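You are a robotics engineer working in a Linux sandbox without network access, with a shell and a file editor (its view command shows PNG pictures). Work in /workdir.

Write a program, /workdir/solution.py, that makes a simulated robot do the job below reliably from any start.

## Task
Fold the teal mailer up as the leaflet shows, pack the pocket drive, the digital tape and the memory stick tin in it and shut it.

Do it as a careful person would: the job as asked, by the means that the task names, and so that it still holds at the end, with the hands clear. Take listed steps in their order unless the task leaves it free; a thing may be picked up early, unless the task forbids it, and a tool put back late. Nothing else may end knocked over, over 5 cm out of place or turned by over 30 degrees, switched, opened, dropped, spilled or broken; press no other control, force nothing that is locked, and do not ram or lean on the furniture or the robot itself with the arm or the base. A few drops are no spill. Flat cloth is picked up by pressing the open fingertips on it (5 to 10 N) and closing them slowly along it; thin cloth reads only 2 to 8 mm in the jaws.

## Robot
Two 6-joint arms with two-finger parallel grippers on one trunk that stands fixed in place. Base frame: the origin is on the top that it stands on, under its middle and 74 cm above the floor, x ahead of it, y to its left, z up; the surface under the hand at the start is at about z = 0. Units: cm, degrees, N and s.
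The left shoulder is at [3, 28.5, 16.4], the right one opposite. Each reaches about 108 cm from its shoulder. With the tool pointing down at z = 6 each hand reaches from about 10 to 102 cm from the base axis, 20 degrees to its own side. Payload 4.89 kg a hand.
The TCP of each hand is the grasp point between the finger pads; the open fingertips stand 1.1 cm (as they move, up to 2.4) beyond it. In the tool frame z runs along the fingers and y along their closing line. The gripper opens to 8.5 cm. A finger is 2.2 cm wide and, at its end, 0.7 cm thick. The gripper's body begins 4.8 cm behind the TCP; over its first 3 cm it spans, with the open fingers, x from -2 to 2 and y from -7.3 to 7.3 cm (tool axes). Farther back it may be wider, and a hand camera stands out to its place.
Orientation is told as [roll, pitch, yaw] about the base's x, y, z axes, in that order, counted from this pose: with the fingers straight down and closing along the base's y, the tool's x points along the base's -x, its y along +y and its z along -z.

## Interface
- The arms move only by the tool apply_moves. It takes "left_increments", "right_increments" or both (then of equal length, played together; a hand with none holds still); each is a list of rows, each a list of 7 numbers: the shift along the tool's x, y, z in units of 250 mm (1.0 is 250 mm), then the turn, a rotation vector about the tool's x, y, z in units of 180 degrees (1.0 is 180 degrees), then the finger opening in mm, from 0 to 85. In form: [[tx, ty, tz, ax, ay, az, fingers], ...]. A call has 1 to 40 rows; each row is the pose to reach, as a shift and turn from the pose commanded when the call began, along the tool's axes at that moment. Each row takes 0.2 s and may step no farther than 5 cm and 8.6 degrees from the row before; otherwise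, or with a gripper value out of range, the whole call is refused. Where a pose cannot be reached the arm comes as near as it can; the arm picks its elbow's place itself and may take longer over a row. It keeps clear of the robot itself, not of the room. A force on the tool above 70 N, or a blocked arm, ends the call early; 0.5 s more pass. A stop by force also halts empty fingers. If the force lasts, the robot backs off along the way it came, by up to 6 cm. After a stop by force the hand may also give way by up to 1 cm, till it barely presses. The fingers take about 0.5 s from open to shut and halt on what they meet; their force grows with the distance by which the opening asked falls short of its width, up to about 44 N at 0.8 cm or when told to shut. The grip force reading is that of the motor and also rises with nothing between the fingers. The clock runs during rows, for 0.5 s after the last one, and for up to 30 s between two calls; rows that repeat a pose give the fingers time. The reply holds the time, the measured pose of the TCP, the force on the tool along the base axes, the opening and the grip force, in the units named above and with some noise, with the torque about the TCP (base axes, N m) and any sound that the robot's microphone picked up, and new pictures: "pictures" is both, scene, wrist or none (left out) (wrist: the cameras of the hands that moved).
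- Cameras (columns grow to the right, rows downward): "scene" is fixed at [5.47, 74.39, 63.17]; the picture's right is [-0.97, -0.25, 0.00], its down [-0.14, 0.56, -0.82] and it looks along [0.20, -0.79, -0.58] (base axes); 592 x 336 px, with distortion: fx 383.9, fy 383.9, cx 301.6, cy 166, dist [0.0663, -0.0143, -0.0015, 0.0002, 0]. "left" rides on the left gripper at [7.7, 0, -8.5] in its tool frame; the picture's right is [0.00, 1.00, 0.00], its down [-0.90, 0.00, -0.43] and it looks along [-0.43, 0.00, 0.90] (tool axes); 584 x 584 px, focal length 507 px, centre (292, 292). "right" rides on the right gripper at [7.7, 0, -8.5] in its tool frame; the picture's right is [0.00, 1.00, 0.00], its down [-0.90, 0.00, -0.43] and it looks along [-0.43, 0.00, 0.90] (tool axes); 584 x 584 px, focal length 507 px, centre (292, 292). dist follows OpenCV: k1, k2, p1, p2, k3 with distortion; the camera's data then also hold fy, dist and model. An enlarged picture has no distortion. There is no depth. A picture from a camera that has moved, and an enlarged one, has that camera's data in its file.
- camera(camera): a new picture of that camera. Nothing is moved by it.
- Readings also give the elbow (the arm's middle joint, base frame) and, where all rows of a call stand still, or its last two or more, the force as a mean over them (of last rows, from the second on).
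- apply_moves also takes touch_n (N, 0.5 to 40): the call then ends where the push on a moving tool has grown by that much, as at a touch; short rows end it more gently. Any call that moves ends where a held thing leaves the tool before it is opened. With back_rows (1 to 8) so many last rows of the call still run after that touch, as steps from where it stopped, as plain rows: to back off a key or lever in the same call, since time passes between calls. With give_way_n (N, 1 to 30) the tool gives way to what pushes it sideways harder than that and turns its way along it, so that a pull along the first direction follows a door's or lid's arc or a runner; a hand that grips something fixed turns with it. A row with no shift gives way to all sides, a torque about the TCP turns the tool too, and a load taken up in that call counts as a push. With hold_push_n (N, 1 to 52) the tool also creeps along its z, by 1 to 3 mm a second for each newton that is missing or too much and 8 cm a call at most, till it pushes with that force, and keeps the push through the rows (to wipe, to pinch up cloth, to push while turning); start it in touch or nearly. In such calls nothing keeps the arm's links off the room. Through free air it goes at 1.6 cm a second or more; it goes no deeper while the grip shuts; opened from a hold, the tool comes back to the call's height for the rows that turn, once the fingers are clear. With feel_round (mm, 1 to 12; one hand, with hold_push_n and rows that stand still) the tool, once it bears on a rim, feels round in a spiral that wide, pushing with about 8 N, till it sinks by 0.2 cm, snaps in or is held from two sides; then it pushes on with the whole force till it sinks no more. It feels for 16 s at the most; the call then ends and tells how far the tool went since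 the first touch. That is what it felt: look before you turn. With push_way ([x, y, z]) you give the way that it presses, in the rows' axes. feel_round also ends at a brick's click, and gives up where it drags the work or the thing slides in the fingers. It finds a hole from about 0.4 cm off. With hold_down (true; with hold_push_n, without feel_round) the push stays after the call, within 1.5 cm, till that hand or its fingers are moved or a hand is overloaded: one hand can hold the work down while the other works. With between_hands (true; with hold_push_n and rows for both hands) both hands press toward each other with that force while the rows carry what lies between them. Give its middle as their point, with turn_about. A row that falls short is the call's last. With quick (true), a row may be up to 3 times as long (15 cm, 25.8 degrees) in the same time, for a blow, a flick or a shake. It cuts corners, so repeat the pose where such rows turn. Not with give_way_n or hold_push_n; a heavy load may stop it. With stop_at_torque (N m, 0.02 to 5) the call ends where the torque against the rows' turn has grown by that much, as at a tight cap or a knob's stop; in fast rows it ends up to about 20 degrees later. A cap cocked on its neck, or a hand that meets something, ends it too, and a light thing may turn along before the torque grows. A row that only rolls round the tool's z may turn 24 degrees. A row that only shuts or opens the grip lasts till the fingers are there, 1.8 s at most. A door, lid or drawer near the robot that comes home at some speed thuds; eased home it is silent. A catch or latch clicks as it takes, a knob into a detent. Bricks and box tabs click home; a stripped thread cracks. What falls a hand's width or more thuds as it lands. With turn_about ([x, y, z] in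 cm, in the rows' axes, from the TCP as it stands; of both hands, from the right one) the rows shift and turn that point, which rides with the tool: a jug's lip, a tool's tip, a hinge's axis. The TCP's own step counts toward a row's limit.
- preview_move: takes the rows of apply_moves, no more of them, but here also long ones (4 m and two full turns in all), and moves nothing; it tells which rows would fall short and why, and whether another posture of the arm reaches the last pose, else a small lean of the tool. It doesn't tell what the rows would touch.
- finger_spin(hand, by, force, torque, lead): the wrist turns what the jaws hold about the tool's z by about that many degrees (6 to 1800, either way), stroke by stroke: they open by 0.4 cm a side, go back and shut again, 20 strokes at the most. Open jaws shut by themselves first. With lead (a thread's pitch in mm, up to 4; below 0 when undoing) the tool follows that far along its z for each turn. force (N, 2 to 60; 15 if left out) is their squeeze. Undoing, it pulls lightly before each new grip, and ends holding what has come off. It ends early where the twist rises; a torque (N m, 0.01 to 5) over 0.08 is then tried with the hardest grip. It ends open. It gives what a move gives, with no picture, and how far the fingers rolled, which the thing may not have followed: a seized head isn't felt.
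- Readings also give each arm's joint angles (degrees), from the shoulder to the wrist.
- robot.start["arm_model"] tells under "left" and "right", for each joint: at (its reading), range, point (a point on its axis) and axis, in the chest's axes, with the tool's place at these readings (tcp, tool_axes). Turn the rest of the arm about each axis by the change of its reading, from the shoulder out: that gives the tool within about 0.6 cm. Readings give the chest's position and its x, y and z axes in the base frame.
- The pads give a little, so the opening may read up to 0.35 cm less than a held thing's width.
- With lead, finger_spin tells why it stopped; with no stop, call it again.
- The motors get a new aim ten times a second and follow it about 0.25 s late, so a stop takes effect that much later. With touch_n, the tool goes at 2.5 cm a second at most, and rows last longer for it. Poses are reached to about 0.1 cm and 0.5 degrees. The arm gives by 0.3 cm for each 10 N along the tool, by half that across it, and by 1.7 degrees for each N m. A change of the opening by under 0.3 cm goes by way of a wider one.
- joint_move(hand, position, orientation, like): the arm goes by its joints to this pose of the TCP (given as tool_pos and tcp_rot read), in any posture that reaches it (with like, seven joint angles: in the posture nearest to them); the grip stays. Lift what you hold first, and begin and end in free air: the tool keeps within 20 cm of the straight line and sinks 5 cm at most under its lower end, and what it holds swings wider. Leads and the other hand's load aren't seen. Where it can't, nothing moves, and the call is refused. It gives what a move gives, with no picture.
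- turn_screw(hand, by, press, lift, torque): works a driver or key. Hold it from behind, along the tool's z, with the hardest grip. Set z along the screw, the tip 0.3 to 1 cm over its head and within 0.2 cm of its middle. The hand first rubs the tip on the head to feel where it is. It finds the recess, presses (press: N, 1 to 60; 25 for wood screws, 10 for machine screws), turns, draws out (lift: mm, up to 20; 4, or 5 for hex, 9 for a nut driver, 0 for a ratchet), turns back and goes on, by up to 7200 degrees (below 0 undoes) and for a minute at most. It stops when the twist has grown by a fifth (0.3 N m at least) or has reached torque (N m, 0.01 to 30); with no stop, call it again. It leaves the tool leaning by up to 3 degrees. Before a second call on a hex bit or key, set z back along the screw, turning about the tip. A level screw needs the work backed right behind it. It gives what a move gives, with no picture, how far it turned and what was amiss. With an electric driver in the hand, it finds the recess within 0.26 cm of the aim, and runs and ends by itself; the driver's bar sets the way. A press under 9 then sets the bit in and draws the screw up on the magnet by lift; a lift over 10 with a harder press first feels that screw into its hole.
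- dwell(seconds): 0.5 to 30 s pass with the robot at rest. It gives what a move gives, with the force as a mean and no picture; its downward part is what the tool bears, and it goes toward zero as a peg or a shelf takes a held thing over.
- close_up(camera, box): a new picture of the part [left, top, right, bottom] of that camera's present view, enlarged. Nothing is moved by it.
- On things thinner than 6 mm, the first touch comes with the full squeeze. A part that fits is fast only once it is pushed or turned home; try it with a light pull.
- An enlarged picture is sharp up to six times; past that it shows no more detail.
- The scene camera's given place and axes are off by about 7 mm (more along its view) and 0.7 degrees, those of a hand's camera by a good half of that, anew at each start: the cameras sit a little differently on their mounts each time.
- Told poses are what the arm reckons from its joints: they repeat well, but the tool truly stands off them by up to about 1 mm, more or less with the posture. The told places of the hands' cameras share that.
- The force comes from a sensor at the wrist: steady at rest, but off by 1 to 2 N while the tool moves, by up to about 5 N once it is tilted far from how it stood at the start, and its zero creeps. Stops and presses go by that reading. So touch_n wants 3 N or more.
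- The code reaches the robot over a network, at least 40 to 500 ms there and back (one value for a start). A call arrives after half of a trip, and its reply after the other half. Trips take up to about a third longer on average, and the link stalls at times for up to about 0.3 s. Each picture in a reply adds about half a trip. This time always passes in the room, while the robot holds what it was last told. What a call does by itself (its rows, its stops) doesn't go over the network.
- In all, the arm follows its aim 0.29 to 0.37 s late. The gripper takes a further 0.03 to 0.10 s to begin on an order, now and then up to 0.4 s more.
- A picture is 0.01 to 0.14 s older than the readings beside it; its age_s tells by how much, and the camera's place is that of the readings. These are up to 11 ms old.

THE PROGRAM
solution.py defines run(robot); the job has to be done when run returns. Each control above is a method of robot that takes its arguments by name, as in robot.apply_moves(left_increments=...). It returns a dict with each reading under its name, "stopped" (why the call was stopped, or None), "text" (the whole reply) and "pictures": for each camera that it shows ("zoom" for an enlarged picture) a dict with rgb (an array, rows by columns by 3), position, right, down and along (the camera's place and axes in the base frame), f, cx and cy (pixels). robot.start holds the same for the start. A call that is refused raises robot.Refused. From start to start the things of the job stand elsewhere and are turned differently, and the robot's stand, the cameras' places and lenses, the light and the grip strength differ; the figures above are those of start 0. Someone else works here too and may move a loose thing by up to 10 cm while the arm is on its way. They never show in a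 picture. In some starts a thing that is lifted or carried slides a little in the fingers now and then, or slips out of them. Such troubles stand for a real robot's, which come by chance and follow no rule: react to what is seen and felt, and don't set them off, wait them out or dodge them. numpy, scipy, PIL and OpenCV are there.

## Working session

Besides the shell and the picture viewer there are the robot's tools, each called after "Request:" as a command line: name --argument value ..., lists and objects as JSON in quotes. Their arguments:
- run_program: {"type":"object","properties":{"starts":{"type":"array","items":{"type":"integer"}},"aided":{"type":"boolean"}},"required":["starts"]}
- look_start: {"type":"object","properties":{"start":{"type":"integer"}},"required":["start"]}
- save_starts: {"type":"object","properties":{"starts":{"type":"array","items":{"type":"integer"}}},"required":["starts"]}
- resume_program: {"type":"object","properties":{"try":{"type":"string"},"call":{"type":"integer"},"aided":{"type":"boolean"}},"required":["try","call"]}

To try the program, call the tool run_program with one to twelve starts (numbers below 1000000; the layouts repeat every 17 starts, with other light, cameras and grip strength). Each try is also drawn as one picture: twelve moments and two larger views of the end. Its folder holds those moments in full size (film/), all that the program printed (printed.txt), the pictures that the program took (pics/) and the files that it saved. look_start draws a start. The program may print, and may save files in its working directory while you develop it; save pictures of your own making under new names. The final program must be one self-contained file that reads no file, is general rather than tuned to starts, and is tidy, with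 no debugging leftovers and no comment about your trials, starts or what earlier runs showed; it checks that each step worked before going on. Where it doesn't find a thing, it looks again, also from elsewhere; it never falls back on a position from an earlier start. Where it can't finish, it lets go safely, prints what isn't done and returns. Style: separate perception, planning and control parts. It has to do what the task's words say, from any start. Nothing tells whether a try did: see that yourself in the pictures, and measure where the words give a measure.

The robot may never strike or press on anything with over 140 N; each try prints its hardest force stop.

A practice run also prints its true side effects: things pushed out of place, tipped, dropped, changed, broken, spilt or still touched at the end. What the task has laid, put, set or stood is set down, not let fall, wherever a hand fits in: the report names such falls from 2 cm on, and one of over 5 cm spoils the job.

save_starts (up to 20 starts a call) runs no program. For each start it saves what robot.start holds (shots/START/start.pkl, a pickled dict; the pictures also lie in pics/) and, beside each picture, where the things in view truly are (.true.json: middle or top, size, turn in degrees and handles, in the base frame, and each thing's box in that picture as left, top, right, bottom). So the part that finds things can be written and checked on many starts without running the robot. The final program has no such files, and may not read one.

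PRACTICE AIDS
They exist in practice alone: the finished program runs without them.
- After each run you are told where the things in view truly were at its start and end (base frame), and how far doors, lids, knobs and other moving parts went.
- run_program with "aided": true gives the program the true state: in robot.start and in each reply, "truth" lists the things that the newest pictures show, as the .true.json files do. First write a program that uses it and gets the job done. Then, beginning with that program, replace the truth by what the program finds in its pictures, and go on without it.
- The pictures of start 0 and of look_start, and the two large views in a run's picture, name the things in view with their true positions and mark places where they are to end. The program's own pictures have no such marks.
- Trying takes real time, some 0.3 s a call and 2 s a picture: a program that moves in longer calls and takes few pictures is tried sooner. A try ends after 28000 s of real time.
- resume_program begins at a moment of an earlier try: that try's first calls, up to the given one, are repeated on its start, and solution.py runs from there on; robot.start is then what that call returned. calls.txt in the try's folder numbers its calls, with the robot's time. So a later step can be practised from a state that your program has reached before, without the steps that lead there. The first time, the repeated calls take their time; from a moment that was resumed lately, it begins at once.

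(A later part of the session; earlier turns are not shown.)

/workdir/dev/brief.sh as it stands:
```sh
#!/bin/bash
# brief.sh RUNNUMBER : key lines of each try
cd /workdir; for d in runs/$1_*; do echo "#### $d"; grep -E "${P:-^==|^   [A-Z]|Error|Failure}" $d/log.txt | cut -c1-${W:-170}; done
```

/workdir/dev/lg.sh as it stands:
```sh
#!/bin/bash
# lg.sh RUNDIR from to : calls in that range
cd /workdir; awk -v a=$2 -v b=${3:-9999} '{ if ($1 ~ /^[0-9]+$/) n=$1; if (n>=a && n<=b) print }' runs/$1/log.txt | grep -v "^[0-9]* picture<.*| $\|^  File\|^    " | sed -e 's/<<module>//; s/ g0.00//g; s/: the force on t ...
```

Request:
run_program --starts '[17,19,20,24,27,18]' --aided true

```text
start 17: the program ran to its end; ended at 342 s after 104 calls; force stops 0; side effects: none; picture: runs/037_start17/film.png
truly, at the start (base frame, cm): teal mailer middle [21.9, 10.4, 0.2], turned 161.0 degrees; pocket drive middle [56.3, -11.6, 1.3], turned 145.0 degrees; teal mailer inside top [21.8, 10.0, 0.3], turned 161.0 degrees; digital tape middle [51.3, -18.6, 1.3], turned 145.0 degrees; memory stick tin middle [46.5, -25.5, 1.4], turned 145.0 degrees; teal mailer left inner wall middle [41.9, 3.5, 0.2], turned to 0.0 degrees (shut 90.0, open 0.0); teal mailer left front ear middle [36.7, 15.4, 0.2], turned to -0.0 degrees (shut 90.0, open 0.0); teal mailer left outer wall middle [34.6, 6.0, 0.2], turned to 0.0 degrees (shut 90.0, open 0.0); outgoing tray middle [51.3, -18.6, 0.5], turned 145.0 degrees; teal mailer left back ear middle [30.4, -2.6, 0.2], turned to 0.0 degrees (shut 90.0, open 0.0); orange t-shirt middle [36.0, -47.3, 4.0], its own corners (two of the hem, then the upper outer ends) [[30.6, -41.3, 0.7], [37.2, -45.4, 0.6], [30.2, -55.4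, 0.6], [36.9, -37.8, 0.8]], the middle of its top edge [38.7, -57.5, 0.7], 17% lying open; teal mailer front wall middle [25.1, 19.6, 0.2], turned to 0.0 degrees (shut 90.0, open 0.0); shirt basket middle [34.6, -47.4, 3.0], turned 135.0 degrees; teal mailer left lid wing middle [26.3, -11.5, 0.2], turned to 0.0 degrees (shut 90.0, open 0.0); teal mailer back wall middle [18.7, 1.3, 0.2], turned to -0.0 degrees (shut 90.0, open 0.0)
truly, at the end (base frame, cm): teal mailer middle [36.8, 13.7, 0.2], turned -144.0 degrees; pocket drive middle [56.3, -11.6, 1.3], turned 145.0 degrees; teal mailer inside top [37.0, 13.4, 0.3], turned -144.0 degrees; digital tape middle [51.3, -18.6, 1.3], turned 145.0 degrees; memory stick tin middle [46.5, -25.5, 1.4], turned 145.0 degrees; teal mailer left front ear middle [42.4, 22.5, 3.8], turned to 84.0 degrees (shut 90.0, open 0.0); teal mailer left back ear middle [47.1, 16.4, 3.9], turned to 81.7 degrees (shut 90.0, open 0.0); teal mailer right front ear middle [22.6, 12.8, 3.4], turned to -27.9 degrees (shut 90.0, open 0.0); teal mailer left outer wall middle [47.6, 21.7, 0.2], turned to 0.1 degrees (shut 90.0, open 0.0); teal mailer front wall middle [32.9, 18.9, 3.7], turned to 84.9 degrees (shut 90.0, open 0.0); teal mailer back wall middle [40.7, 8.4, 3.7], turned to 82.1 degrees (shut 90.0, open 0.0); teal mailer left wall top middle [50.7, 24.0, 0.2], turned to -0.2 degrees (shut 90.0, open 0.0); teal mailer left lid wing middle [50.7, 14.0, 13.1], turned to 0.1 degrees (shut 90.0, open 0.0); teal mailer lid middle [41.5, 7.3, 13.1], turned to -0.5 degrees (shut 90.0, open 0.0); teal mailer right outer wall middle [26.0, 5.7, 0.2], turned to 0.1 degrees (shut 90.0, open 0.0); teal mailer left inner wall middle [53.8, 26.2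, 0.1], turned to -0.2 degrees (shut 90.0, open 0.0)
truly, parts that move: teal mailer left inner wall turns from 90 (shut) to 0 (open) degrees: 0 at the start, -0.2 to 0 on the way, -0.2 at the end; teal mailer left front ear turns from 90 (shut) to 0 (open) degrees: -0 at the start, -59.1 to 145.4 on the way, 84 at the end; teal mailer left outer wall turns from 90 (shut) to 0 (open) degrees: 0 at the start, -0.1 to 0.7 on the way, 0.1 at the end; teal mailer left back ear turns from 90 (shut) to 0 (open) degrees: 0 at the start, -36.3 to 141.7 on the way, 81.7 at the end; teal mailer front wall turns from 90 (shut) to 0 (open) degrees: 0 at the start, -0.1 to 156.9 on the way, 84.9 at the end; teal mailer left lid wing turns from 90 (shut) to 0 (open) degrees: 0 at the start, 0 to 0.2 on the way, 0.1 at the end; teal mailer back wall turns from 90 (shut) to 0 (open) degrees: -0 at the start, -0.1 to 150.4 on the way, 82.1 at the end; teal mailer lid turns from 90 (shut) to 0 (open) degrees: -0 at the start, -1.6 to 7 on the way, -0.5 at the end
Trying to fold the right ears: a hand could not get where it had to go.
Trying to fold the right ears: a hand could not get where it had to go.
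Not done: fold the right ears, fold the right side wall, fold the left side wall, pack the pocket drive, pack the digital tape, pack the memory stick tin, fold the left wing, fold the right wing, fold the tuck flap, fold the lid.

start 19: the program ran to its end; ended at 652 s after 260 calls; force stops 0; side effects: none; picture: runs/037_start19/film.png
truly, at the start (base frame, cm): teal mailer middle [28.4, 5.2, 0.2], turned 122.0 degrees; pocket drive middle [58.5, -13.4, 1.3], turned 133.0 degrees; teal mailer inside top [28.1, 5.0, 0.3], turned 122.0 degrees; digital tape middle [52.3, -19.3, 1.3], turned 133.0 degrees; memory stick tin middle [46.2, -25.1, 1.4], turned 133.0 degrees; teal mailer left front ear middle [43.0, 0.0, 0.2], turned to -0.0 degrees (shut 90.0, open 0.0); outgoing tray middle [52.3, -19.3, 0.5], turned 133.0 degrees; orange t-shirt middle [36.0, -47.3, 4.0], its own corners (two of the hem, then the upper outer ends) [[30.6, -41.3, 0.7], [37.2, -45.4, 0.6], [30.2, -55.4, 0.6], [36.9, -37.8, 0.8]], the middle of its top edge [38.7, -57.5, 0.7], 17% lying open; teal mailer front wall middle [36.6, 10.4, 0.2], turned to 0.0 degrees (shut 90.0, open 0.0); shirt basket middle [34.6, -47.4, 3.0], turned 135.0 degrees; teal mailer left outer wall middle [35.5, -6.1, 0.2], turned to 0.0 degrees (shut 90.0, open 0.0); teal mailer left wall top middle [37.6, -9.4, 0.2], turned to 0.0 degrees (shut 90.0, open 0.0); teal mailer left inner wall middle [39.7, -12.6, 0.2], turned to 0.0 degrees (shut 90.0, open 0.0); teal mailer right front ear middle [30.0, 20.7, 0.2], turned to -0.0 degrees (shut 90.0, open 0.0)
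truly, at the end (base frame, cm): teal mailer middle [29.4, 20.8, 0.2], turned -83.0 degrees; pocket drive middle [28.8, 20.9, 1.1], turned 6.0 degrees; digital tape middle [52.3, -19.0, 1.3], turned 133.0 degrees; memory stick tin middle [46.2, -25.1, 1.4], turned 133.0 degrees; outgoing tray middle [52.3, -19.3, 0.5], turned 133.0 degrees; teal mailer tuck flap middle [35.9, 21.5, 22.0], turned to 30.0 degrees (shut 90.0, open 0.0); teal mailer left lid wing middle [35.4, 32.9, 13.2], turned to 0.2 degrees (shut 90.0, open 0.0); teal mailer lid middle [36.7, 21.6, 13.2], turned to 0.3 degrees (shut 90.0, open 0.0); orange t-shirt middle [36.0, -47.3, 4.0], its own corners (two of the hem, then the upper outer ends) [[30.6, -41.3, 0.7], [37.2, -45.4, 0.6], [30.2, -55.4, 0.6], [36.9, -37.8, 0.8]], the middle of its top edge [38.7, -57.5, 0.7], 17% lying open; shirt basket middle [34.6, -47.4, 3.0], turned 135.0 degrees; teal mailer right lid wing middle [37.9, 10.3, 13.2], turned to 1.4 degrees (shut 90.0, open 0.0); teal mailer left wall top middle [28.4, 30.2, 7.3], turned to 90.7 degrees (shut 90.0, open 0.0); teal mailer right wall top middle [30.5, 11.3, 7.3], turned to 86.1 degrees (shut 90.0, open 0.0); teal mailer left inner wall middle [28.4, 29.8, 3.7], turned to 88.7 degrees (shut 90.0, open 0.0); teal mailer left back ear middle [32.0, 30.6, 3.8], turned to 89.5 degrees (shut 90.0, open 0.0); teal mailer left outer wall middle [28.3, 30.6, 3.7], turned to 89.6 degrees (shut 90.0, open 0.0)
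truly, parts that move: teal mailer left front ear turns from 90 (shut) to 0 (open) degrees: -0 at the start, -51.1 to 149.7 on the way, 89.5 at the end; teal mailer front wall turns from 90 (shut) to 0 (open) degrees: 0 at the start, -0.1 to 154.8 on the way, 89.9 at the end; teal mailer left outer wall turns from 90 (shut) to 0 (open) degrees: 0 at the start, 0 to 90.4 on the way, 89.6 at the end; teal mailer left wall top turns from 90 (shut) to 0 (open) degrees: 0 at the start, -0.8 to 91.8 on the way, 90.7 at the end; teal mailer left inner wall turns from 90 (shut) to 0 (open) degrees: 0 at the start, -0.4 to 134.4 on the way, 88.7 at the end; teal mailer right front ear turns from 90 (shut) to 0 (open) degrees: -0 at the start, -51.1 to 151.3 on the way, 89.5 at the end; teal mailer right outer wall turns from 90 (shut) to 0 (open) degrees: 0 at the start, -0.1 to 90.5 on the way, 89.6 at the end; teal mailer left back ear turns from 90 (shut) to 0 (open) degrees: 0 at the start, -41.6 to 143 on the way, 89.5 at the end
Trying to pack the pocket drive: the mailer has moved.
Trying to pack the digital tape: the mailer has moved.
Trying to pack the digital tape: the mailer has moved.
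Not done: pack the digital tape, pack the memory stick tin, fold the left wing, fold the right wing, fold the tuck flap, fold the lid.

start 20: the program ran to its end; ended at 629 s after 248 calls; force stops 0; side effects: none; picture: runs/037_start20/film.png
truly, at the start (base frame, cm): teal mailer middle [15.0, -7.1, 0.2], turned -110.0 degrees; teal mailer inside top [15.4, -7.2, 0.3], turned -110.0 degrees; digital tape middle [16.7, 26.3, 1.3], turned -89.0 degrees; memory stick tin middle [25.1, 26.4, 1.4], turned -89.0 degrees; orange t-shirt middle [48.0, 38.9, 4.0], its own corners (two of the hem, then the upper outer ends) [[47.6, 30.8, 0.7], [45.7, 38.4, 0.6], [57.8, 40.5, 0.6], [40.7, 32.8, 0.8]], the middle of its top edge [53.3, 48.1, 0.7], 17% lying open; leaflet middle [62.2, -11.3, 13.3], turned -89.0 degrees; teal mailer left lid wing middle [37.0, -3.1, 0.2], turned to 0.0 degrees (shut 90.0, open 0.0); shirt basket middle [49.0, 38.0, 3.0], turned -90.0 degrees; teal mailer left back ear middle [28.2, 1.1, 0.2], turned to 0.0 degrees (shut 90.0, open 0.0); teal mailer tuck flap middle [41.7, -16.9, 0.2], turned to -0.0 degrees (shut 90.0, open 0.0); teal mailer lid middle [33.1, -13.7, 0.2], turned to -0.0 degrees (shut 90.0, open 0.0); teal mailer back wall middle [24.2, -10.4, 0.2], turned to -0.0 degrees (shut 90.0, open 0.0); teal mailer left inner wall middle [22.3, 12.7, 0.2], turned to 0.0 degrees (shut 90.0, open 0.0); teal mailer left wall top middle [21.0, 9.1, 0.2], turned to 0.0 degrees (shut 90.0, open 0.0); teal mailer left outer wall middle [19.7, 5.5, 0.2], turned to 0.0 degrees (shut 90.0, open 0.0); teal mailer right lid wing middle [29.2, -24.4, 0.2], turned to 0.0 degrees (shut 90.0, open 0.0)
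truly, at the end (base frame, cm): teal mailer middle [35.7, -10.5, 0.2], turned -90.0 degrees; pocket drive middle [35.1, -10.4, 1.1], turned -180.0 degrees; teal mailer inside top [36.1, -10.5, 0.3], turned -90.0 degrees; digital tape middle [17.0, 26.3, 1.3], turned -89.0 degrees; memory stick tin middle [25.1, 26.4, 1.4], turned -89.0 degrees; outgoing tray middle [16.7, 26.3, 0.5], turned -89.0 degrees; teal mailer tuck flap middle [42.3, -10.5, 22.0], turned to 30.8 degrees (shut 90.0, open 0.0); teal mailer right lid wing middle [43.1, -21.8, 13.2], turned to 0.2 degrees (shut 90.0, open 0.0); teal mailer lid middle [43.1, -10.5, 13.2], turned to -0.3 degrees (shut 90.0, open 0.0); teal mailer left front ear middle [32.2, -1.0, 3.6], turned to 89.5 degrees (shut 90.0, open 0.0); orange t-shirt middle [48.0, 38.9, 4.0], its own corners (two of the hem, then the upper outer ends) [[47.6, 30.8, 0.7], [45.7, 38.4, 0.6], [57.8, 40.5, 0.6], [40.7, 32.8, 0.8]], the middle of its top edge [53.3, 48.1, 0.7], 17% lying open; teal mailer left wall top middle [35.7, -1.0, 7.2], turned to 91.2 degrees (shut 90.0, open 0.0); teal mailer right wall top middle [35.7, -20.0, 7.3], turned to 87.4 degrees (shut 90.0, open 0.0); teal mailer left outer wall middle [35.7, -0.6, 3.7], turned to 89.6 degrees (shut 90.0, open 0.0); shirt basket middle [49.0, 38.0, 3.0], turned -90.0 degrees; teal mailer left inner wall middle [35.7, -1.3, 3.7], turned to 88.2 degrees (shut 90.0, open 0.0)
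truly, parts that move: teal mailer left lid wing turns from 90 (shut) to 0 (open) degrees: 0 at the start, 0 to 0.2 on the way, 0.2 at the end; teal mailer left back ear turns from 90 (shut) to 0 (open) degrees: 0 at the start, -43.5 to 142.4 on the way, 89.5 at the end; teal mailer tuck flap turns from 90 (shut) to 0 (open) degrees: -0 at the start, -0 to 68.3 on the way, 30.8 at the end; teal mailer lid turns from 90 (shut) to 0 (open) degrees: -0 at the start, -2 to 7.3 on the way, -0.3 at the end; teal mailer back wall turns from 90 (shut) to 0 (open) degrees: -0 at the start, -0 to 152.4 on the way, 84.8 at the end; teal mailer left inner wall turns from 90 (shut) to 0 (open) degrees: 0 at the start, -0.4 to 133.5 on the way, 88.2 at the end; teal mailer left wall top turns from 90 (shut) to 0 (open) degrees: 0 at the start, -0.8 to 92.1 on the way, 91.2 at the end; teal mailer left outer wall turns from 90 (shut) to 0 (open) degrees: 0 at the start, 0 to 90.4 on the way, 89.6 at the end
Trying to pack the digital tape: the mailer has moved.
Trying to pack the digital tape: the mailer has moved.
Not done: pack the digital tape, pack the memory stick tin, fold the left wing, fold the right wing, fold the tuck flap, fold the lid.

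start 24: the program ran to its end; ended at 609 s after 228 calls; force stops 0; side effects: none; picture: runs/037_start24/film.png
truly, at the start (base frame, cm): teal mailer middle [19.6, -12.7, 0.2], turned -78.0 degrees; pocket drive middle [7.8, 25.3, 1.3], turned -84.0 degrees; teal mailer inside top [20.0, -12.6, 0.3], turned -78.0 degrees; digital tape middle [16.4, 26.2, 1.3], turned -84.0 degrees; memory stick tin middle [24.7, 27.0, 1.4], turned -84.0 degrees; leaflet middle [62.0, -7.1, 13.3], turned -89.0 degrees; orange t-shirt middle [48.0, 38.9, 4.0], its own corners (two of the hem, then the upper outer ends) [[47.6, 30.8, 0.7], [45.7, 38.4, 0.6], [57.8, 40.5, 0.6], [40.7, 32.8, 0.8]], the middle of its top edge [53.3, 48.1, 0.7], 17% lying open; teal mailer tuck flap middle [47.3, -6.5, 0.2], turned to -0.0 degrees (shut 90.0, open 0.0); shirt basket middle [49.0, 38.0, 3.0], turned -90.0 degrees; teal mailer lid middle [38.4, -8.5, 0.2], turned to -0.0 degrees (shut 90.0, open 0.0); teal mailer left lid wing middle [35.9, 2.6, 0.2], turned to 0.0 degrees (shut 90.0, open 0.0); teal mailer right lid wing middle [40.8, -19.6, 0.2], turned to 0.0 degrees (shut 90.0, open 0.0); teal mailer back wall middle [29.1, -10.6, 0.2], turned to -0.0 degrees (shut 90.0, open 0.0); teal mailer left back ear middle [26.3, 1.4, 0.2], turned to 0.0 degrees (shut 90.0, open 0.0); teal mailer right back ear middle [31.6, -22.6, 0.2], turned to 0.0 degrees (shut 90.0, open 0.0)
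truly, at the end (base frame, cm): teal mailer middle [36.0, -9.0, 0.2], turned -82.0 degrees; pocket drive middle [35.5, -9.3, 1.1], turned -172.0 degrees; teal mailer inside top [36.4, -9.0, 0.3], turned -82.0 degrees; digital tape middle [16.1, 26.2, 1.3], turned -84.0 degrees; memory stick tin middle [24.7, 27.0, 1.4], turned -84.0 degrees; outgoing tray middle [16.4, 26.2, 0.5], turned -84.0 degrees; teal mailer tuck flap middle [42.3, -8.2, 22.0], turned to 30.6 degrees (shut 90.0, open 0.0); teal mailer right lid wing middle [44.7, -19.3, 13.2], turned to 0.0 degrees (shut 90.0, open 0.0); teal mailer left front ear middle [31.0, -0.1, 3.8], turned to 89.5 degrees (shut 90.0, open 0.0); teal mailer left wall top middle [34.7, 0.4, 7.3], turned to 89.9 degrees (shut 90.0, open 0.0); teal mailer left outer wall middle [34.7, 0.7, 3.7], turned to 89.6 degrees (shut 90.0, open 0.0); teal mailer left inner wall middle [34.8, 0.0, 3.8], turned to 89.5 degrees (shut 90.0, open 0.0); teal mailer lid middle [43.2, -8.1, 13.2], turned to 0.6 degrees (shut 90.0, open 0.0); orange t-shirt middle [48.0, 38.9, 4.0], its own corners (two of the hem, then the upper outer ends) [[47.6, 30.8, 0.7], [45.7, 38.4, 0.6], [57.8, 40.5, 0.6], [40.7, 32.8, 0.8]], the middle of its top edge [53.3, 48.1, 0.7], 17% lying open; teal mailer right wall top middle [37.2, -18.5, 7.3], turned to 86.8 degrees (shut 90.0, open 0.0); teal mailer left lid wing middle [41.7, 3.2, 13.2], turned to 0.1 degrees (shut 90.0, open 0.0)
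truly, parts that move: teal mailer tuck flap turns from 90 (shut) to 0 (open) degrees: -0 at the start, -0 to 67.5 on the way, 30.6 at the end; teal mailer lid turns from 90 (shut) to 0 (open) degrees: -0 at the start, -1.5 to 8 on the way, 0.6 at the end; teal mailer left lid wing turns from 90 (shut) to 0 (open) degrees: 0 at the start, 0 to 0.1 on the way, 0.1 at the end; teal mailer right lid wing turns from 90 (shut) to 0 (open) degrees: 0 at the start, 0 to 0.1 on the way, 0 at the end; teal mailer back wall turns from 90 (shut) to 0 (open) degrees: -0 at the start, -0 to 151.7 on the way, 84.7 at the end; teal mailer left back ear turns from 90 (shut) to 0 (open) degrees: 0 at the start, -41.3 to 142.6 on the way, 89.5 at the end; teal mailer right back ear turns from 90 (shut) to 0 (open) degrees: 0 at the start, -41.3 to 143.2 on the way, 89.5 at the end; teal mailer right outer wall turns from 90 (shut) to 0 (open) degrees: 0 at the start, -0.1 to 90.4 on the way, 89.6 at the end
Trying to pack the digital tape: the mailer has moved.
Trying to pack the digital tape: the mailer has moved.
Not done: pack the digital tape, pack the memory stick tin, fold the left wing, fold the right wing, fold the tuck flap, fold the lid.

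start 27: the program ran to its end; ended at 673 s after 257 calls; force stops 0; side effects: none; picture: runs/037_start27/film.png
truly, at the start (base frame, cm): teal mailer middle [19.5, -13.2, 0.2], turned -55.0 degrees; pocket drive middle [8.8, 25.8, 1.3], turned -91.0 degrees; teal mailer inside top [19.8, -13.0, 0.3], turned -55.0 degrees; digital tape middle [17.4, 25.7, 1.3], turned -91.0 degrees; memory stick tin middle [25.8, 25.6, 1.4], turned -91.0 degrees; leaflet middle [61.1, -14.6, 13.3], turned -93.0 degrees; orange t-shirt middle [48.0, 38.9, 4.0], its own corners (two of the hem, then the upper outer ends) [[47.6, 30.8, 0.7], [45.7, 38.4, 0.6], [57.8, 40.5, 0.6], [40.7, 32.8, 0.8]], the middle of its top edge [53.3, 48.1, 0.7], 17% lying open; shirt basket middle [49.0, 38.0, 3.0], turned -90.0 degrees; teal mailer right lid wing middle [41.8, -11.4, 0.2], turned to 0.0 degrees (shut 90.0, open 0.0); teal mailer tuck flap middle [42.7, 3.2, 0.2], turned to -0.0 degrees (shut 90.0, open 0.0); teal mailer lid middle [35.2, -2.1, 0.2], turned to -0.0 degrees (shut 90.0, open 0.0); teal mailer right back ear middle [34.4, -17.7, 0.2], turned to 0.0 degrees (shut 90.0, open 0.0); teal mailer back wall middle [27.5, -7.6, 0.2], turned to -0.0 degrees (shut 90.0, open 0.0); teal mailer left lid wing middle [28.7, 7.2, 0.2], turned to 0.0 degrees (shut 90.0, open 0.0); teal mailer right wall top middle [29.5, -27.3, 0.2], turned to 0.0 degrees (shut 90.0, open 0.0); teal mailer right outer wall middle [27.2, -24.2, 0.2], turned to 0.0 degrees (shut 90.0, open 0.0)
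truly, at the end (base frame, cm): teal mailer middle [37.3, -11.9, 0.2], turned -96.0 degrees; pocket drive middle [37.6, -11.9, 1.1], turned 174.0 degrees; teal mailer inside top [37.7, -11.9, 0.3], turned -96.0 degrees; digital tape middle [17.3, 25.5, 1.3], turned -90.0 degrees; memory stick tin middle [25.8, 25.6, 1.4], turned -91.0 degrees; outgoing tray middle [17.4, 25.7, 0.5], turned -91.0 degrees; teal mailer tuck flap middle [43.7, -12.5, 22.0], turned to 31.0 degrees (shut 90.0, open 0.0); teal mailer right lid wing middle [43.4, -23.9, 13.2], turned to 0.3 degrees (shut 90.0, open 0.0); teal mailer lid middle [44.6, -12.6, 13.2], turned to -0.2 degrees (shut 90.0, open 0.0); orange t-shirt middle [48.0, 38.9, 4.0], its own corners (two of the hem, then the upper outer ends) [[47.6, 30.8, 0.7], [45.7, 38.4, 0.6], [57.8, 40.5, 0.6], [40.7, 32.8, 0.8]], the middle of its top edge [53.3, 48.1, 0.7], 17% lying open; teal mailer right wall top middle [36.3, -21.4, 7.3], turned to 87.6 degrees (shut 90.0, open 0.0); shirt basket middle [49.0, 38.0, 3.0], turned -90.0 degrees; teal mailer left front ear middle [34.8, -2.1, 3.6], turned to 89.5 degrees (shut 90.0, open 0.0); teal mailer left wall top middle [38.2, -2.4, 7.3], turned to 90.6 degrees (shut 90.0, open 0.0); teal mailer left outer wall middle [38.3, -2.1, 3.7], turned to 89.6 degrees (shut 90.0, open 0.0); teal mailer left inner wall middle [38.2, -2.8, 3.7], turned to 88.8 degrees (shut 90.0, open 0.0)
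truly, parts that move: teal mailer right lid wing turns from 90 (shut) to 0 (open) degrees: 0 at the start, 0 to 0.4 on the way, 0.3 at the end; teal mailer tuck flap turns from 90 (shut) to 0 (open) degrees: -0 at the start, -0 to 67.2 on the way, 31 at the end; teal mailer lid turns from 90 (shut) to 0 (open) degrees: -0 at the start, -2.9 to 7.1 on the way, -0.2 at the end; teal mailer right back ear turns from 90 (shut) to 0 (open) degrees: 0 at the start, -47.2 to 144.2 on the way, 89.5 at the end; teal mailer back wall turns from 90 (shut) to 0 (open) degrees: -0 at the start, -0.2 to 153.4 on the way, 84.9 at the end; teal mailer left lid wing turns from 90 (shut) to 0 (open) degrees: 0 at the start, 0 to 0.9 on the way, 0.3 at the end; teal mailer right wall top turns from 90 (shut) to 0 (open) degrees: 0 at the start, -1 to 89.7 on the way, 87.6 at the end; teal mailer right outer wall turns from 90 (shut) to 0 (open) degrees: 0 at the start, -0.1 to 90.4 on the way, 89.6 at the end
Trying to pack the digital tape: the mailer has moved.
Trying to pack the digital tape: the mailer has moved.
Not done: pack the digital tape, pack the memory stick tin, fold the left wing, fold the right wing, fold the tuck flap, fold the lid.

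start 18: the program ran to its end; ended at 442 s after 157 calls; force stops 1, the hardest at 70 N; side effects: none; picture: runs/037_start18/film.png
truly, at the start (base frame, cm): teal mailer middle [16.7, -6.2, 0.2], turned -73.0 degrees; teal mailer inside top [17.1, -6.1, 0.3], turned -73.0 degrees; digital tape middle [17.3, 28.2, 1.3], turned -89.0 degrees; memory stick tin middle [25.7, 28.4, 1.4], turned -89.0 degrees; teal mailer tuck flap middle [44.0, 2.0, 0.2], turned to -0.0 degrees (shut 90.0, open 0.0); teal mailer lid middle [35.2, -0.7, 0.2], turned to -0.0 degrees (shut 90.0, open 0.0); teal mailer left lid wing middle [32.0, 10.2, 0.2], turned to 0.0 degrees (shut 90.0, open 0.0); teal mailer back wall middle [26.1, -3.4, 0.2], turned to -0.0 degrees (shut 90.0, open 0.0); teal mailer left back ear middle [22.4, 8.3, 0.2], turned to 0.0 degrees (shut 90.0, open 0.0); teal mailer right lid wing middle [38.5, -11.5, 0.2], turned to 0.0 degrees (shut 90.0, open 0.0); leaflet middle [62.0, -9.8, 13.3], turned -92.0 degrees; teal mailer right back ear middle [29.4, -15.2, 0.2], turned to 0.0 degrees (shut 90.0, open 0.0); teal mailer left outer wall middle [12.9, 6.6, 0.2], turned to 0.0 degrees (shut 90.0, open 0.0); teal mailer left wall top middle [11.8, 10.4, 0.2], turned to 0.0 degrees (shut 90.0, open 0.0); teal mailer left inner wall middle [10.7, 14.0, 0.2], turned to 0.0 degrees (shut 90.0, open 0.0); orange t-shirt middle [48.0, 38.9, 4.0], its own corners (two of the hem, then the upper outer ends) [[47.6, 30.8, 0.7], [45.7, 38.4, 0.6], [57.8, 40.5, 0.6], [40.7, 32.8, 0.8]], the middle of its top edge [53.3, 48.1, 0.7], 17% lying open
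truly, at the end (base frame, cm): teal mailer middle [28.8, -6.1, 0.2], turned -64.0 degrees; pocket drive middle [8.7, 28.1, 1.3], turned -89.0 degrees; teal mailer inside top [29.1, -5.9, 0.3], turned -64.0 degrees; digital tape middle [17.3, 28.2, 1.3], turned -89.0 degrees; memory stick tin middle [25.7, 28.4, 1.4], turned -89.0 degrees; teal mailer left front ear middle [21.3, 0.7, 3.8], turned to 93.8 degrees (shut 90.0, open 0.0); teal mailer left lid wing middle [30.6, 7.5, 13.2], turned to 0.2 degrees (shut 90.0, open 0.0); teal mailer left back ear middle [27.9, 4.5, 3.8], turned to 82.3 degrees (shut 90.0, open 0.0); teal mailer front wall middle [22.9, -8.9, 3.7], turned to 84.0 degrees (shut 90.0, open 0.0); teal mailer lid middle [35.6, -2.8, 13.2], turned to -0.5 degrees (shut 90.0, open 0.0); teal mailer left outer wall middle [22.9, 6.0, 0.2], turned to -0.0 degrees (shut 90.0, open 0.0); teal mailer tuck flap middle [35.0, -3.0, 22.0], turned to 31.1 degrees (shut 90.0, open 0.0); teal mailer left wall top middle [21.2, 9.5, 0.2], turned to 0.3 degrees (shut 90.0, open 0.0); teal mailer back wall middle [34.7, -3.2, 3.7], turned to 84.0 degrees (shut 90.0, open 0.0); teal mailer left inner wall middle [19.6, 12.9, 0.2], turned to 0.6 degrees (shut 90.0, open 0.0); teal mailer right wall top middle [32.9, -14.6, 7.3], turned to 84.6 degrees (shut 90.0, open 0.0)
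truly, parts that move: teal mailer tuck flap turns from 90 (shut) to 0 (open) degrees: -0 at the start, -0 to 68.2 on the way, 31.1 at the end; teal mailer lid turns from 90 (shut) to 0 (open) degrees: -0 at the start, -2.5 to 7.5 on the way, -0.5 at the end; teal mailer left lid wing turns from 90 (shut) to 0 (open) degrees: 0 at the start, 0 to 0.2 on the way, 0.2 at the end; teal mailer back wall turns from 90 (shut) to 0 (open) degrees: -0 at the start, -0.1 to 152.3 on the way, 84 at the end; teal mailer left back ear turns from 90 (shut) to 0 (open) degrees: 0 at the start, -43.4 to 143.6 on the way, 82.3 at the end; teal mailer right lid wing turns from 90 (shut) to 0 (open) degrees: 0 at the start, 0 to 0.3 on the way, 0.2 at the end; teal mailer right back ear turns from 90 (shut) to 0 (open) degrees: 0 at the start, -43.4 to 144.9 on the way, 89.5 at the end; teal mailer left outer wall turns from 90 (shut) to 0 (open) degrees: 0 at the start, 0 to 0.2 on the way, -0 at the end
Trying to fold the right side wall: a hand met something hard.
Trying to fold the right side wall: the mailer has moved.
Not done: fold the right side wall, fold the left side wall, pack the pocket drive, pack the digital tape, pack the memory stick tin, fold the left wing, fold the right wing, fold the tuck flap, fold the lid.
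```

```bash
cd /workdir; for s in 19 20 24 27; do echo "## $s"; n=$(grep -m1 "^== 8" runs/037_start$s/log.txt | awk '{for(i=1;i<=NF;i++) if($i=="call") print $(i+1)}'); echo $n; done; W=180 dev/lg.sh 037_start24 $(grep -m1 "^== 8" runs/037_start24/log.txt | awk '{for(i=1;i<=NF;i++) if($i=="call") print $(i+1)}') | head -50
```

```text
## 19
173
## 20
192
## 24
172
## 27
201
 LOOK (35.9 -9.0 -82) err (-0.00 -0.10) -0.2 ov 0.90 F=85 lfe=83 rfe=84 B=85 L=0 T=30 lbe=83 rbe=83 ro=89 rt=91 ri=90 lo=90 lt=90 li=90 0.6s
== 8 pack the pocket drive call 172 t 463.1
 ROOM ['left', 'pocket drive'] 2.3
173 travel<hover_over 472.0 L(-38.6 -23.4 13.80) g6.86 f(-1 -1 1) | 
 ITEM pocket drive (7.8 25.7 6) err (0.02 0.36) 0.3s
175 hover_over<pack 474.3 L(-38.9 -23.2 6.85) g6.86 f(-1 -1 1) | 
 ITEM pocket drive (7.7 25.8 6) err (-0.05 0.53) 0.2s
177 pick_item<pack 476.1 L(-39.1 -23.3 3.77) g6.86 f(-1 -1 1) | 
178 feel<pick_item 479.0 L(-39.1 -23.3 1.07) g6.86 f(0 -1 1) | 
179 feel<pick_item 482.0 L(-39.1 -23.3 0.34) g6.86 f(0 -1 2) stopped in row 10 | tin[24.7, 27.0, 1.3] y-84 t0
180 pick_item<pack 484.0 L(-39.1 -23.3 0.86) g5.48 f(0 -1 0) | drive[7.6, 25.4, 1.3] y-84 t0 tin[24.7, 27.0, 1.4] y-84 t0
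181 carry<pick_item 486.5 L(-38.9 -23.1 10.37) g5.48 f(0 -1 0) | drive[7.8, 25.2, 10.9] y-84 t0
182 carry<pack 491.3 L(-0.1 -2.5 10.19) g5.48 f(0 0 -1) | drive[32.4, -9.4, 10.7] y-172 t0
 ITEM pocket drive (33.0 -9.2 98) err (0.14 -0.66) 0.2s
185 carry<set_item_down 495.5 L(0.1 0.6 1.76) g5.48 | drive[35.5, -9.2, 2.2] y-172 t0
186 feel<set_item_down 499.4 L(0.2 0.6 0.64) g5.48 stopped in row 14 | drive[35.5, -9.3, 1.1] y-172 t0
187 set_item_down<pack 502.1 L(0.2 0.5 8.84) g6.93 | 
188 leave_box<pack 504.1 L(-16.1 -2.6 10.40) g6.93 f(0 1 0) | 
189 travel<views_from 509.4 L(-20.8 2.7 42.05) g8.51 f(-1 0 1) R(18.8 -2.8 42.04) g8.51 f(-1 0 0) | 
 LOOK (35.9 -9.0 -82) err (0.01 -0.09) -0.1 ov 0.77 F=85 lfe=83 rfe=84 B=85 L=0 T=30 lbe=83 rbe=84 ro=90 rt=91 ri=90 lo=90 lt=91 li=90 1.2s
 ITEM pocket drive (35.4 -9.3 98) err (0.04 0.06) 0.3s
== 9 pack the digital tape call 191 t 509.4
 ROOM ['left', 'digital tape'] 3.5
192 travel<hover_over 519.2 L(-38.0 -14.6 13.56) g7.19 f(-1 0 1) | 
 ITEM digital tape (16.3 26.5 6) err (-0.10 0.34) 0.2s
194 hover_over<pack 521.4 L(-38.5 -14.5 6.60) g7.19 f(-1 -1 1) | 
 ITEM digital tape (16.2 26.6 6) err (-0.12 0.45) 0.2s
196 pick_item<pack 523.3 L(-38.5 -14.6 3.55) g7.19 f(-1 -1 1) | 
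197 feel<pick_item 526.1 L(-38.5 -14.5 0.87) g7.19 f(0 -1 1) | 
198 feel<pick_item 528.6 L(-38.5 -14.5 0.26) g7.23 f(0 -1 2) stopped in row 8 | tin[24.7, 27.0, 1.3] y-84 t0
199 pick_item<pack 530.6 L(-38.5 -14.5 0.82) g5.81 f(0 -1 0) | tape[16.4, 26.2, 1.4] y-85 t0 tin[24.7, 27.0, 1.4] y-84 t0
200 carry<pick_item 533.0 L(-38.6 -14.7 10.26) g5.81 f(-1 -1 0) | tape[16.2, 26.2, 10.8] y-84 t0
201 carry<pack 538.0 L(-0.0 -2.6 10.20) g5.81 | tape[32.5, -9.5, 10.7] y-172 t0
 ITEM digital tape (33.2 -9.3 98) err (0.11 -0.72) 0.2s
204 carry<put_back 544.0 L(-38.5 -14.7 10.24) g5.81 f(-1 -1 0) | tape[16.2, 26.2, 10.8] y-84 t0
205 carry<set_item_down 546.8 L(-38.6 -14.6 2.07) g5.81 f(-1 -1 1) | tape[16.3, 26.2, 2.6] y-84 t0
206 feel<set_item_down 550.8 L(-38.6 -14.7 0.77) g5.81 f(-1 -1 1) stopped in row 15 | tape[16.2, 26.2, 1.3] y-84 t0
207 set_item_down<put_back 553.5 L(-38.5 -14.6 8.76) g7.19 f(-1 -1 1) | 
 PRINT Trying to pack the digital tape: the mailer has moved.
208 withdraw<succeeds 555.3 L(-41.5 -17.6 11.78) g7.19 f(0 0 1) | 
209 travel<views_from 562.8 L(-20.7 2.9 41.91) g8.48 f(0 -1 0) R(18.8 -2.8 42.04) g8.51 f(-1 1 0) | 
 LOOK (35.9 -9.0 -82) err (-0.01 -0.10) -0.2 ov 0.77 F=85 lfe=83 rfe=84 B=85 L=0 T=30 lbe=84 rbe=84 ro=89 rt=91 ri=90 lo=90 lt=90 li=90 1.2s
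== 9 pack the digital tape call 211 t 562.8
 ROOM ['left', 'digital tape'] 3.1
212 travel<hover_over 572.2 L(-38.6 -14.5 13.58) g7.19 f(-1 -1 1) | 
 ITEM digital tape (16.2 26.5 6) err (-0.00 0.35) 0.2s
214 hover_over<pack 574.5 L(-38.5 -14.6 6.59) g7.19 f(-1 -1 1) | 
 ITEM digital tape (16.1 26.6 6) err (-0.08 0.46) 0.1s
216 pick_item<pack 576.3 L(-38.6 -14.6 3.52) g7.19 f(-1 -1 1) | 
217 feel<pick_item 579.2 L(-38.6 -14.6 0.83) g7.19 f(-1 -1 1) | 
```

```bash
cd /workdir && grep -n "^==" runs/037_start18/log.txt; W=190 dev/lg.sh 037_start18 122; echo; W=330 dev/lg.sh 037_start17 86 95
```

```text
2:== 0 find the mailer call 0 t 0.0
19:== 1 fold the front wall call 12 t 28.9
53:== 2 fold the lid up call 40 t 122.8
88:== 3 fold the back wall call 70 t 204.6
114:== 4 fold the left ears call 91 t 262.7
131:== 5 fold the right ears call 105 t 306.3
158:== 6 fold the right side wall call 127 t 370.8
189:== 6 fold the right side wall call 154 t 433.2
122 wait<fold_ears 361.9 lf(-2 2 29) | 
123 fold_ears<fold 364.4 lf(-1 3 28) R(16.7 -4.2 9.10) f(1 -1 0) | rfe=88
124 fold_ears<fold 366.6 L(-15.9 -1.7 9.77) f(1 1 0) | M[28.6, -6.0, 0.2] y-63 t0
125 travel<views_from 370.8 L(-17.8 8.9 42.06) g8.50 f(0 1 0) R(17.7 -9.3 42.06) g8.50 f(1 0 1) | 
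 LOOK (28.8 -5.9 -63) err (0.01 0.20) -0.5 ov 0.91 F=84 lfe=82 rfe=86 B=82 L=-1 T=31 lbe=85 rbe=82 0.5s
== 6 fold the right side wall call 127 t 370.8
 ROOM ['right'] 2.0
128 travel<press_on 375.7 L(-6.5 -0.5 8.97) f(0 0 -1) | 
130 press_on<press_on_floor 378.0 L(-6.5 -0.5 0.67) f(-1 0 0) | 
131 press_down<press_on 380.2 L(-6.5 -0.5 0.26) f(-8 -1 29) | 
132 travel<roll_side 383.4 lf(-7 -2 29) R(26.3 -0.4 5.99) f(1 0 1) | M[28.6, -6.0, 0.2] y-64 t0
133 lift_edge<roll_side 385.0 lf(-7 -1 29) R(26.3 -0.4 0.22) f(1 0 1) | 
134 feel<lift_edge 387.2 lf(-7 -1 29) R(26.3 -0.4 -0.01) f(0 -1 1) stopped in row 7 | 
135 feel<lift_edge 390.1 lf(-7 -1 28) R(25.6 -0.3 0.06) f(1 0 1) stopped in row 10 | 
136 lift_edge<roll_side 393.3 lf(-7 -1 29) R(20.4 -0.4 6.84) f(6 -2 13) | rt=3 ri=74
137 roll_side<fold 401.7 lf(-6 -1 28) R(8.5 -0.6 9.43) g5.49 f(1 -2 1) | M[28.7, -6.0, 0.2] y-64 t0 rbe=88 ro=85 rt=9 ri=67
138 knead<roll_side 403.5 lf(-6 -1 28) R(8.3 -0.6 7.55) g5.88 f(1 0 2) | rt=11 ri=84
139 knead<roll_side 405.1 lf(-5 -1 28) R(8.0 -0.6 6.15) g5.08 f(1 0 2) | M[28.7, -6.1, 0.2] y-64 t0 ri=101
140 knead<roll_side 406.4 lf(-5 -1 28) R(8.0 -0.6 5.38) g3.92 f(1 -1 3) | rfe=90 ro=90 ri=115
141 knead<roll_side 408.0 lf(-6 -1 28) R(8.3 -0.6 4.28) g3.08 f(1 0 4) | ri=133
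142 knead<roll_side 410.0 lf(-6 -1 28) R(8.8 -0.6 3.44) g2.03 f(0 -2 5) | rt=37 ri=125
143 knead<roll_side 411.5 lf(-6 -1 29) R(9.2 -0.6 3.12) g1.23 f(2 -3 9) | rt=52 ri=123
144 knead<roll_side 412.9 lf(-4 -2 30) R(9.3 0.1 2.40) g1.47 f(-4 -1 2) | 
145 knead<roll_side 414.3 lf(-4 -2 30) R(9.2 0.2 1.41) g1.47 f(-1 0 3) | rt=53
146 grip<roll_side 415.7 lf(-4 -2 30) R(9.4 0.2 1.35) g0.91 f(2 1 1) | rbe=90 rt=58 ri=121
147 roll_side<fold 418.1 lf(-4 -2 30) R(9.4 0.2 0.98) g0.91 f(4 -4 28) | rt=61 ri=119
148 press_down<roll_side 421.9 lf(-4 -2 29) R(9.4 0.1 0.75) g0.91 f(3 -7 45) heard: click, click | M[28.7, -6.1, 0.2] y-63 t0 B=84 rt=80 ri=100
149 grip<roll_side 423.2 lf(0 0 4) R(9.3 0.1 0.69) g1.40 f(0 -2 8) stops so far: 1, the hardest at 70 N stopped in row 1: the force on the tool passed its limit at 70 N (the readings are fro
 PRINT Trying to fold the right side wall: a hand met something hard.
150 withdraw<succeeds 426.0 L(-9.4 -3.7 11.61) f(0 0 -1) rf(0 2 5) stops so far: 1, the hardest at 70 N | 
151 withdraw<succeeds 429.0 R(12.3 -3.0 11.55) g2.80 f(-1 0 0) stops so far: 1, the hardest at 70 N | M[28.8, -6.1, 0.2] y-64 t0
152 travel<views_from 433.2 L(-18.2 8.9 41.95) g8.50 R(17.8 -8.9 42.02) g8.50 f(1 -1 0) stops so far: 1, the hardest at 70 N | 
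 LOOK (28.9 -6.0 -64) err (-0.04 0.18) 0.0 ov 0.76 F=85 lfe=82 rfe=80 B=85 L=-2 T=31 lbe=85 rbe=83 1.4s
== 6 fold the right side wall call 154 t 433.2
 ROOM ['right'] 2.0
155 travel<press_on 439.0 L(-6.7 -0.7 8.97) stops so far: 1, the hardest at 70 N | 
 PRINT Trying to fold the right side wall: the mailer has moved.
157 withdraw<succeeds 441.3 L(-9.8 -3.8 12.05) f(0 1 0) stops so far: 1, the hardest at 70 N | 
 PRINT Not done: fold the right side wall, fold the left side wall, pack the pocket drive, pack the digital tape, pack the memory stick tin, fold the left wing, fold the right wing, fold the

86 fold_ears<fold 281.0 L(-17.1 3.0 9.13) f(2 0 1) rf(7 2 28) | B=82 lbe=82
87 fold_ears<fold 288.1 L(-6.7 -2.8 2.39) f(0 1 1) rf(6 0 30) | M[36.7, 13.7, 0.2] y-144 t0 lfe=145
88 wait<fold_ears 293.0 rf(6 0 30) | M[36.7, 13.7, 0.2] y-143 t0
89 fold_ears<fold 295.8 L(-17.2 -3.0 9.13) f(1 0 0) rf(5 1 30) | F=85 lfe=84
90 fold_ears<fold 298.4 R(15.6 -2.1 9.75) | 
91 travel<views_from 302.5 L(-8.6 -11.5 42.02) g8.51 R(15.5 20.6 41.98) g8.51 f(1 0 0) | 
 LOOK (36.8 13.7 -143) err (-0.06 0.04) -0.2 ov 0.91 F=85 lfe=82 rfe=-28 B=84 L=-2 T=31 lbe=82 rbe=-15 0.4s
== 5 fold the right ears call 93 t 302.5
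 ROOM ['right'] 1.1
94 travel<press_on 309.1 L(-6.6 -0.8 8.95) | 
```

```bash
cd /workdir; W=330 dev/lg.sh 037_start17 94 98; grep -n "^9[4-7] " runs/037_start17/calls.txt | cut -c1-200; echo; W=170 dev/lg.sh 037_start19 172 215
```

```text
94 travel<press_on 309.1 L(-6.6 -0.8 8.95) | 
96 press_on<press_on_floor 312.2 L(-6.6 -0.8 0.61) f(1 0 0) | 
97 press_down<press_on 314.8 L(-6.6 -0.8 0.24) f(5 -7 28) | 
98 travel<fold_ears 323.8 lf(4 -6 28) R(6.4 2.8 2.33) f(0 -3 2) | M[36.8, 13.7, 0.2] y-144 t0 B=85 rbe=144
94:94 309.1 s apply_moves
95:95 309.9 s camera
96:96 312.2 s apply_moves
97:97 314.8 s apply_moves

 LOOK (32.6 -1.3 -96) err (-0.13 -0.01) 0.1 ov 0.90 F=91 lfe=85 rfe=85 B=85 L=-0 T=29 lbe=83 rbe=83 ro=90 rt=90 ri=90 lo=90 lt=91 li=90 0.4s
== 8 pack the pocket drive call 173 t 440.9
 PLAN pocket drive left (35.5 7.5 -78) 46.0s
174 travel<take_handle 474.2 L(-4.0 -6.8 9.08) g4.64 f(0 1 0) | 
176 take_handle<slide_by_handle 477.9 L(-4.0 -6.2 1.27) g0.27 f(0 1 0) | ri=93
177 slide_by_handle<make_room 480.7 L(-4.0 -6.1 1.25) g0.27 f(1 0 0) | M[35.4, 7.4, 0.2] y-78 t0
178 slide_by_handle<make_room 482.7 L(-4.0 -6.1 11.03) g3.00 f(0 1 -1) | 
179 travel<views_from 486.1 L(-19.6 4.3 41.98) g8.50 f(1 0 0) R(19.5 -4.1 42.07) g8.50 f(-1 1 1) | 
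 LOOK (35.5 7.5 -78) err (-0.08 0.15) -0.2 ov 0.90 F=90 lfe=85 rfe=85 B=86 L=-1 T=29 lbe=84 rbe=85 ro=90 rt=90 ri=90 lo=90 lt=91 li=90 0.5s
 ROOM ['right', 'pocket drive'] 1.9
182 travel<hover_over 490.2 R(24.7 18.2 13.73) g6.90 f(0 0 2) | 
 ITEM pocket drive (58.6 -13.3 44) err (0.17 0.04) 0.2s
184 hover_over<pack 491.9 R(24.6 18.3 6.72) g6.90 f(0 0 2) | 
 ITEM pocket drive (58.5 -13.1 43) err (0.16 0.22) 0.2s
186 pick_item<pack 493.2 R(24.4 18.2 3.69) g6.90 f(-1 1 2) | 
187 feel<pick_item 495.8 R(24.4 18.2 1.01) g6.90 f(0 0 2) | 
188 feel<pick_item 498.5 R(24.4 18.2 0.29) g6.90 f(0 0 2) stopped in row 10 | tin[46.2, -25.1, 1.3] y133 t0
189 pick_item<pack 500.2 R(24.4 18.2 0.82) g5.50 f(0 0 2) | drive[58.7, -13.2, 1.4] y133 t0 tin[46.2, -25.1, 1.4] y133 t0
190 carry<pick_item 502.4 R(24.5 18.0 10.33) g5.50 f(-1 1 1) | drive[58.5, -13.3, 10.9] y133 t0
191 carry<pack 508.0 R(14.1 1.9 10.25) g5.50 f(-1 -1 0) | M[29.4, 20.8, 0.2] y-83 t0 rw=2 drive[32.3, 6.9, 10.8] y12 t0
 ITEM pocket drive (32.8 6.9 102) err (-0.14 -0.48) 0.2s
194 carry<put_back 514.1 R(36.8 24.3 10.32) g5.50 f(-1 0 1) | drive[58.5, -13.3, 10.9] y133 t0
195 carry<set_item_down 516.6 R(36.8 24.4 2.08) g5.50 f(0 1 2) | drive[58.5, -13.2, 2.7] y133 t0
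196 feel<set_item_down 520.3 R(36.9 24.4 0.76) g5.50 f(0 0 3) stopped in row 15 | drive[58.5, -13.3, 1.3] y133 t0
197 set_item_down<put_back 522.7 R(36.8 24.4 8.86) g6.90 f(0 1 1) | 
 PRINT Trying to pack the pocket drive: the mailer has moved.
198 withdraw<succeeds 524.3 R(39.4 27.6 11.86) g6.90 f(-1 0 1) | 
199 travel<views_from 527.9 L(-5.9 6.9 41.97) g8.50 f(0 1 0) R(33.8 2.1 42.06) g8.50 f(-1 0 0) | 
202 travel<views_from 530.8 L(-7.1 1.0 42.04) g8.50 f(0 1 0) R(32.6 -4.0 41.96) g8.50 f(-1 0 1) | 
 LOOK (29.5 20.9 -84) err (-0.10 0.11) -0.7 ov 0.90 F=90 lfe=86 rfe=83 B=86 L=-1 T=29 lbe=85 rbe=82 ro=90 rt=90 ri=90 lo=90 lt=91 li=90 1.5s
== 8 pack the pocket drive call 204 t 530.8
 ROOM ['right', 'pocket drive'] 1.5
205 travel<hover_over 535.2 R(36.8 24.4 13.57) g6.90 f(0 1 2) | 
 ITEM pocket drive (58.6 -13.1 43) err (0.14 0.08) 0.2s
207 hover_over<pack 537.0 R(36.8 24.5 6.57) g6.90 f(0 1 1) | 
 ITEM pocket drive (58.5 -13.1 43) err (0.13 0.19) 0.2s
209 pick_item<pack 538.2 R(36.7 24.4 3.59) g6.90 f(0 0 2) | 
210 feel<pick_item 540.8 R(36.6 24.4 0.96) g6.90 f(0 1 2) | 
211 feel<pick_item 543.2 R(36.7 24.5 0.33) g6.90 f(-1 -1 3) stopped in row 9 | tin[46.2, -25.1, 1.3] y133 t0
212 pick_item<pack 545.0 R(36.7 24.4 0.91) g5.50 f(0 1 0) | drive[58.6, -13.1, 1.5] y133 t0 tin[46.2, -25.1, 1.4] y133 t0
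213 carry<pick_item 547.1 R(36.8 24.4 10.34) g5.50 f(0 1 0) | drive[58.6, -13.3, 11.0] y133 t0
214 carry<pack 552.7 R(-0.2 -2.3 10.38) g5.50 f(-1 -1 -1) | drive[26.3, 20.6, 11.0] y6 t0
 ITEM pocket drive (27.3 20.6 96) err (-0.10 -0.98) 0.2s
```

```bash
cd /workdir && P="^==|PLAN|ROOM|PRINT" W=80 dev/brief.sh 037 | grep -v "^== \(8\|9\)\|pocket\|digital" | awk '/^####/{printf "\n%s\n",$0;next} /^==/{printf "\n%s %s%s t%s:",$2,$5,$6,$NF;next} /PLAN/{printf " ->%s %s %s",$(NF-3),$(NF-2),$(NF-1);next} {printf " %s",$0}' | sed 's/  */ /g; s/ROOM //'
```

```text
#### runs/037_start17

0 mailercall t0.0:
1 frontwall t31.1: ['left', -6, -1] 2.1
2 lidup t81.1: ->(20.5 10.5 -108) ['left'] 1.2
3 backwall t176.0: ->(37.0 13.5 -144) ['left'] 1.6
4 leftears t253.7: ['left'] 2.0
5 rightears t302.5: ['right'] 1.1 PRINT Trying to fold the right ears: a hand could not get where it had to go. PRINT Trying to fold the right ears: a hand could not get where it had to go. PRINT Not done: fold the right ears, fold the right side wall, fold the left 
#### runs/037_start18

0 mailercall t0.0:
1 frontwall t28.9: ->(19.0 -7.5 -90) ['right', 3, -1] 0.5
2 lidup t122.8: ->(22.0 -12.0 -54) ['left'] 1.0
3 backwall t204.6: ->(25.0 -7.5 -108) ['right'] 2.4
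4 leftears t262.7: ['left'] 2.9
5 rightears t306.3: ->(28.0 -6.0 -66) ['right'] 1.2
6 rightside t370.8: ['right'] 2.0 PRINT Trying to fold the right side wall: a hand met something hard.
6 rightside t433.2: ['right'] 2.0 PRINT Trying to fold the right side wall: the mailer has moved. PRINT Not done: fold the right side wall, fold the left side wall, pack the p
#### runs/037_start19

0 mailercall t0.0:
1 frontwall t26.6: ['left', -6, -1] 0.9
2 lidup t69.0: ->(25.0 7.5 -102) ['left'] 0.6
3 backwall t149.7: ['right'] 1.4
4 leftears t183.3: ->(37.0 7.5 -96) ['left'] 2.0
5 rightears t248.1: ['right'] 1.1
6 rightside t289.2: ['right'] 1.0
7 leftside t350.2: ->(32.5 -1.5 -96) ['left'] 2.6
#### runs/037_start20

0 mailercall t0.0:
1 frontwall t26.6: ->(19.0 -10.5 -90) ['right', 3, -1] 1.4
2 lidup t113.3: ->(22.0 -12.0 -54) ['left'] 0.6
3 backwall t190.7: ->(25.0 -9.0 -102) ['right'] 0.9
4 leftears t245.6: ['left'] 2.0
5 rightears t287.4: ->(38.5 -1.5 -96) ['right'] 0.8
6 rightside t350.2: ['right'] 2.9
7 leftside t413.7: ->(35.5 -10.5 -90) ['left'] 1.3
#### runs/037_start24

0 mailercall t0.0:
1 frontwall t28.7: ['right', -3, -1] 0.3
2 lidup t73.9: ->(20.5 -12.0 -60) ['left'] 0.3
3 backwall t155.9: ->(25.0 -7.5 -108) ['right'] 2.0
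4 leftears t215.6: ['left'] 1.5
5 rightears t259.7: ->(35.5 -9.0 -84) ['right'] 0.5
6 rightside t326.4: ['right'] 1.7
7 leftside t394.6: ['left'] 0.5
#### runs/037_start27

0 mailercall t0.0:
1 frontwall t27.1: ->(17.5 -16.5 -78) ['right', -6, -1] 0.3
2 lidup t135.8: ->(22.0 -12.0 -54) ['left'] 0.4
3 backwall t212.3: ->(25.0 -9.0 -114) ['right'] 1.8
4 leftears t268.9: ['left'] 1.6
5 rightears t311.4: ->(29.5 -7.5 -72) ['right'] 0.5
6 rightside t374.0: ['right'] 1.0
7 leftside t438.5: ->(37.0 -12.0 -96) ['left'] 1.8
```

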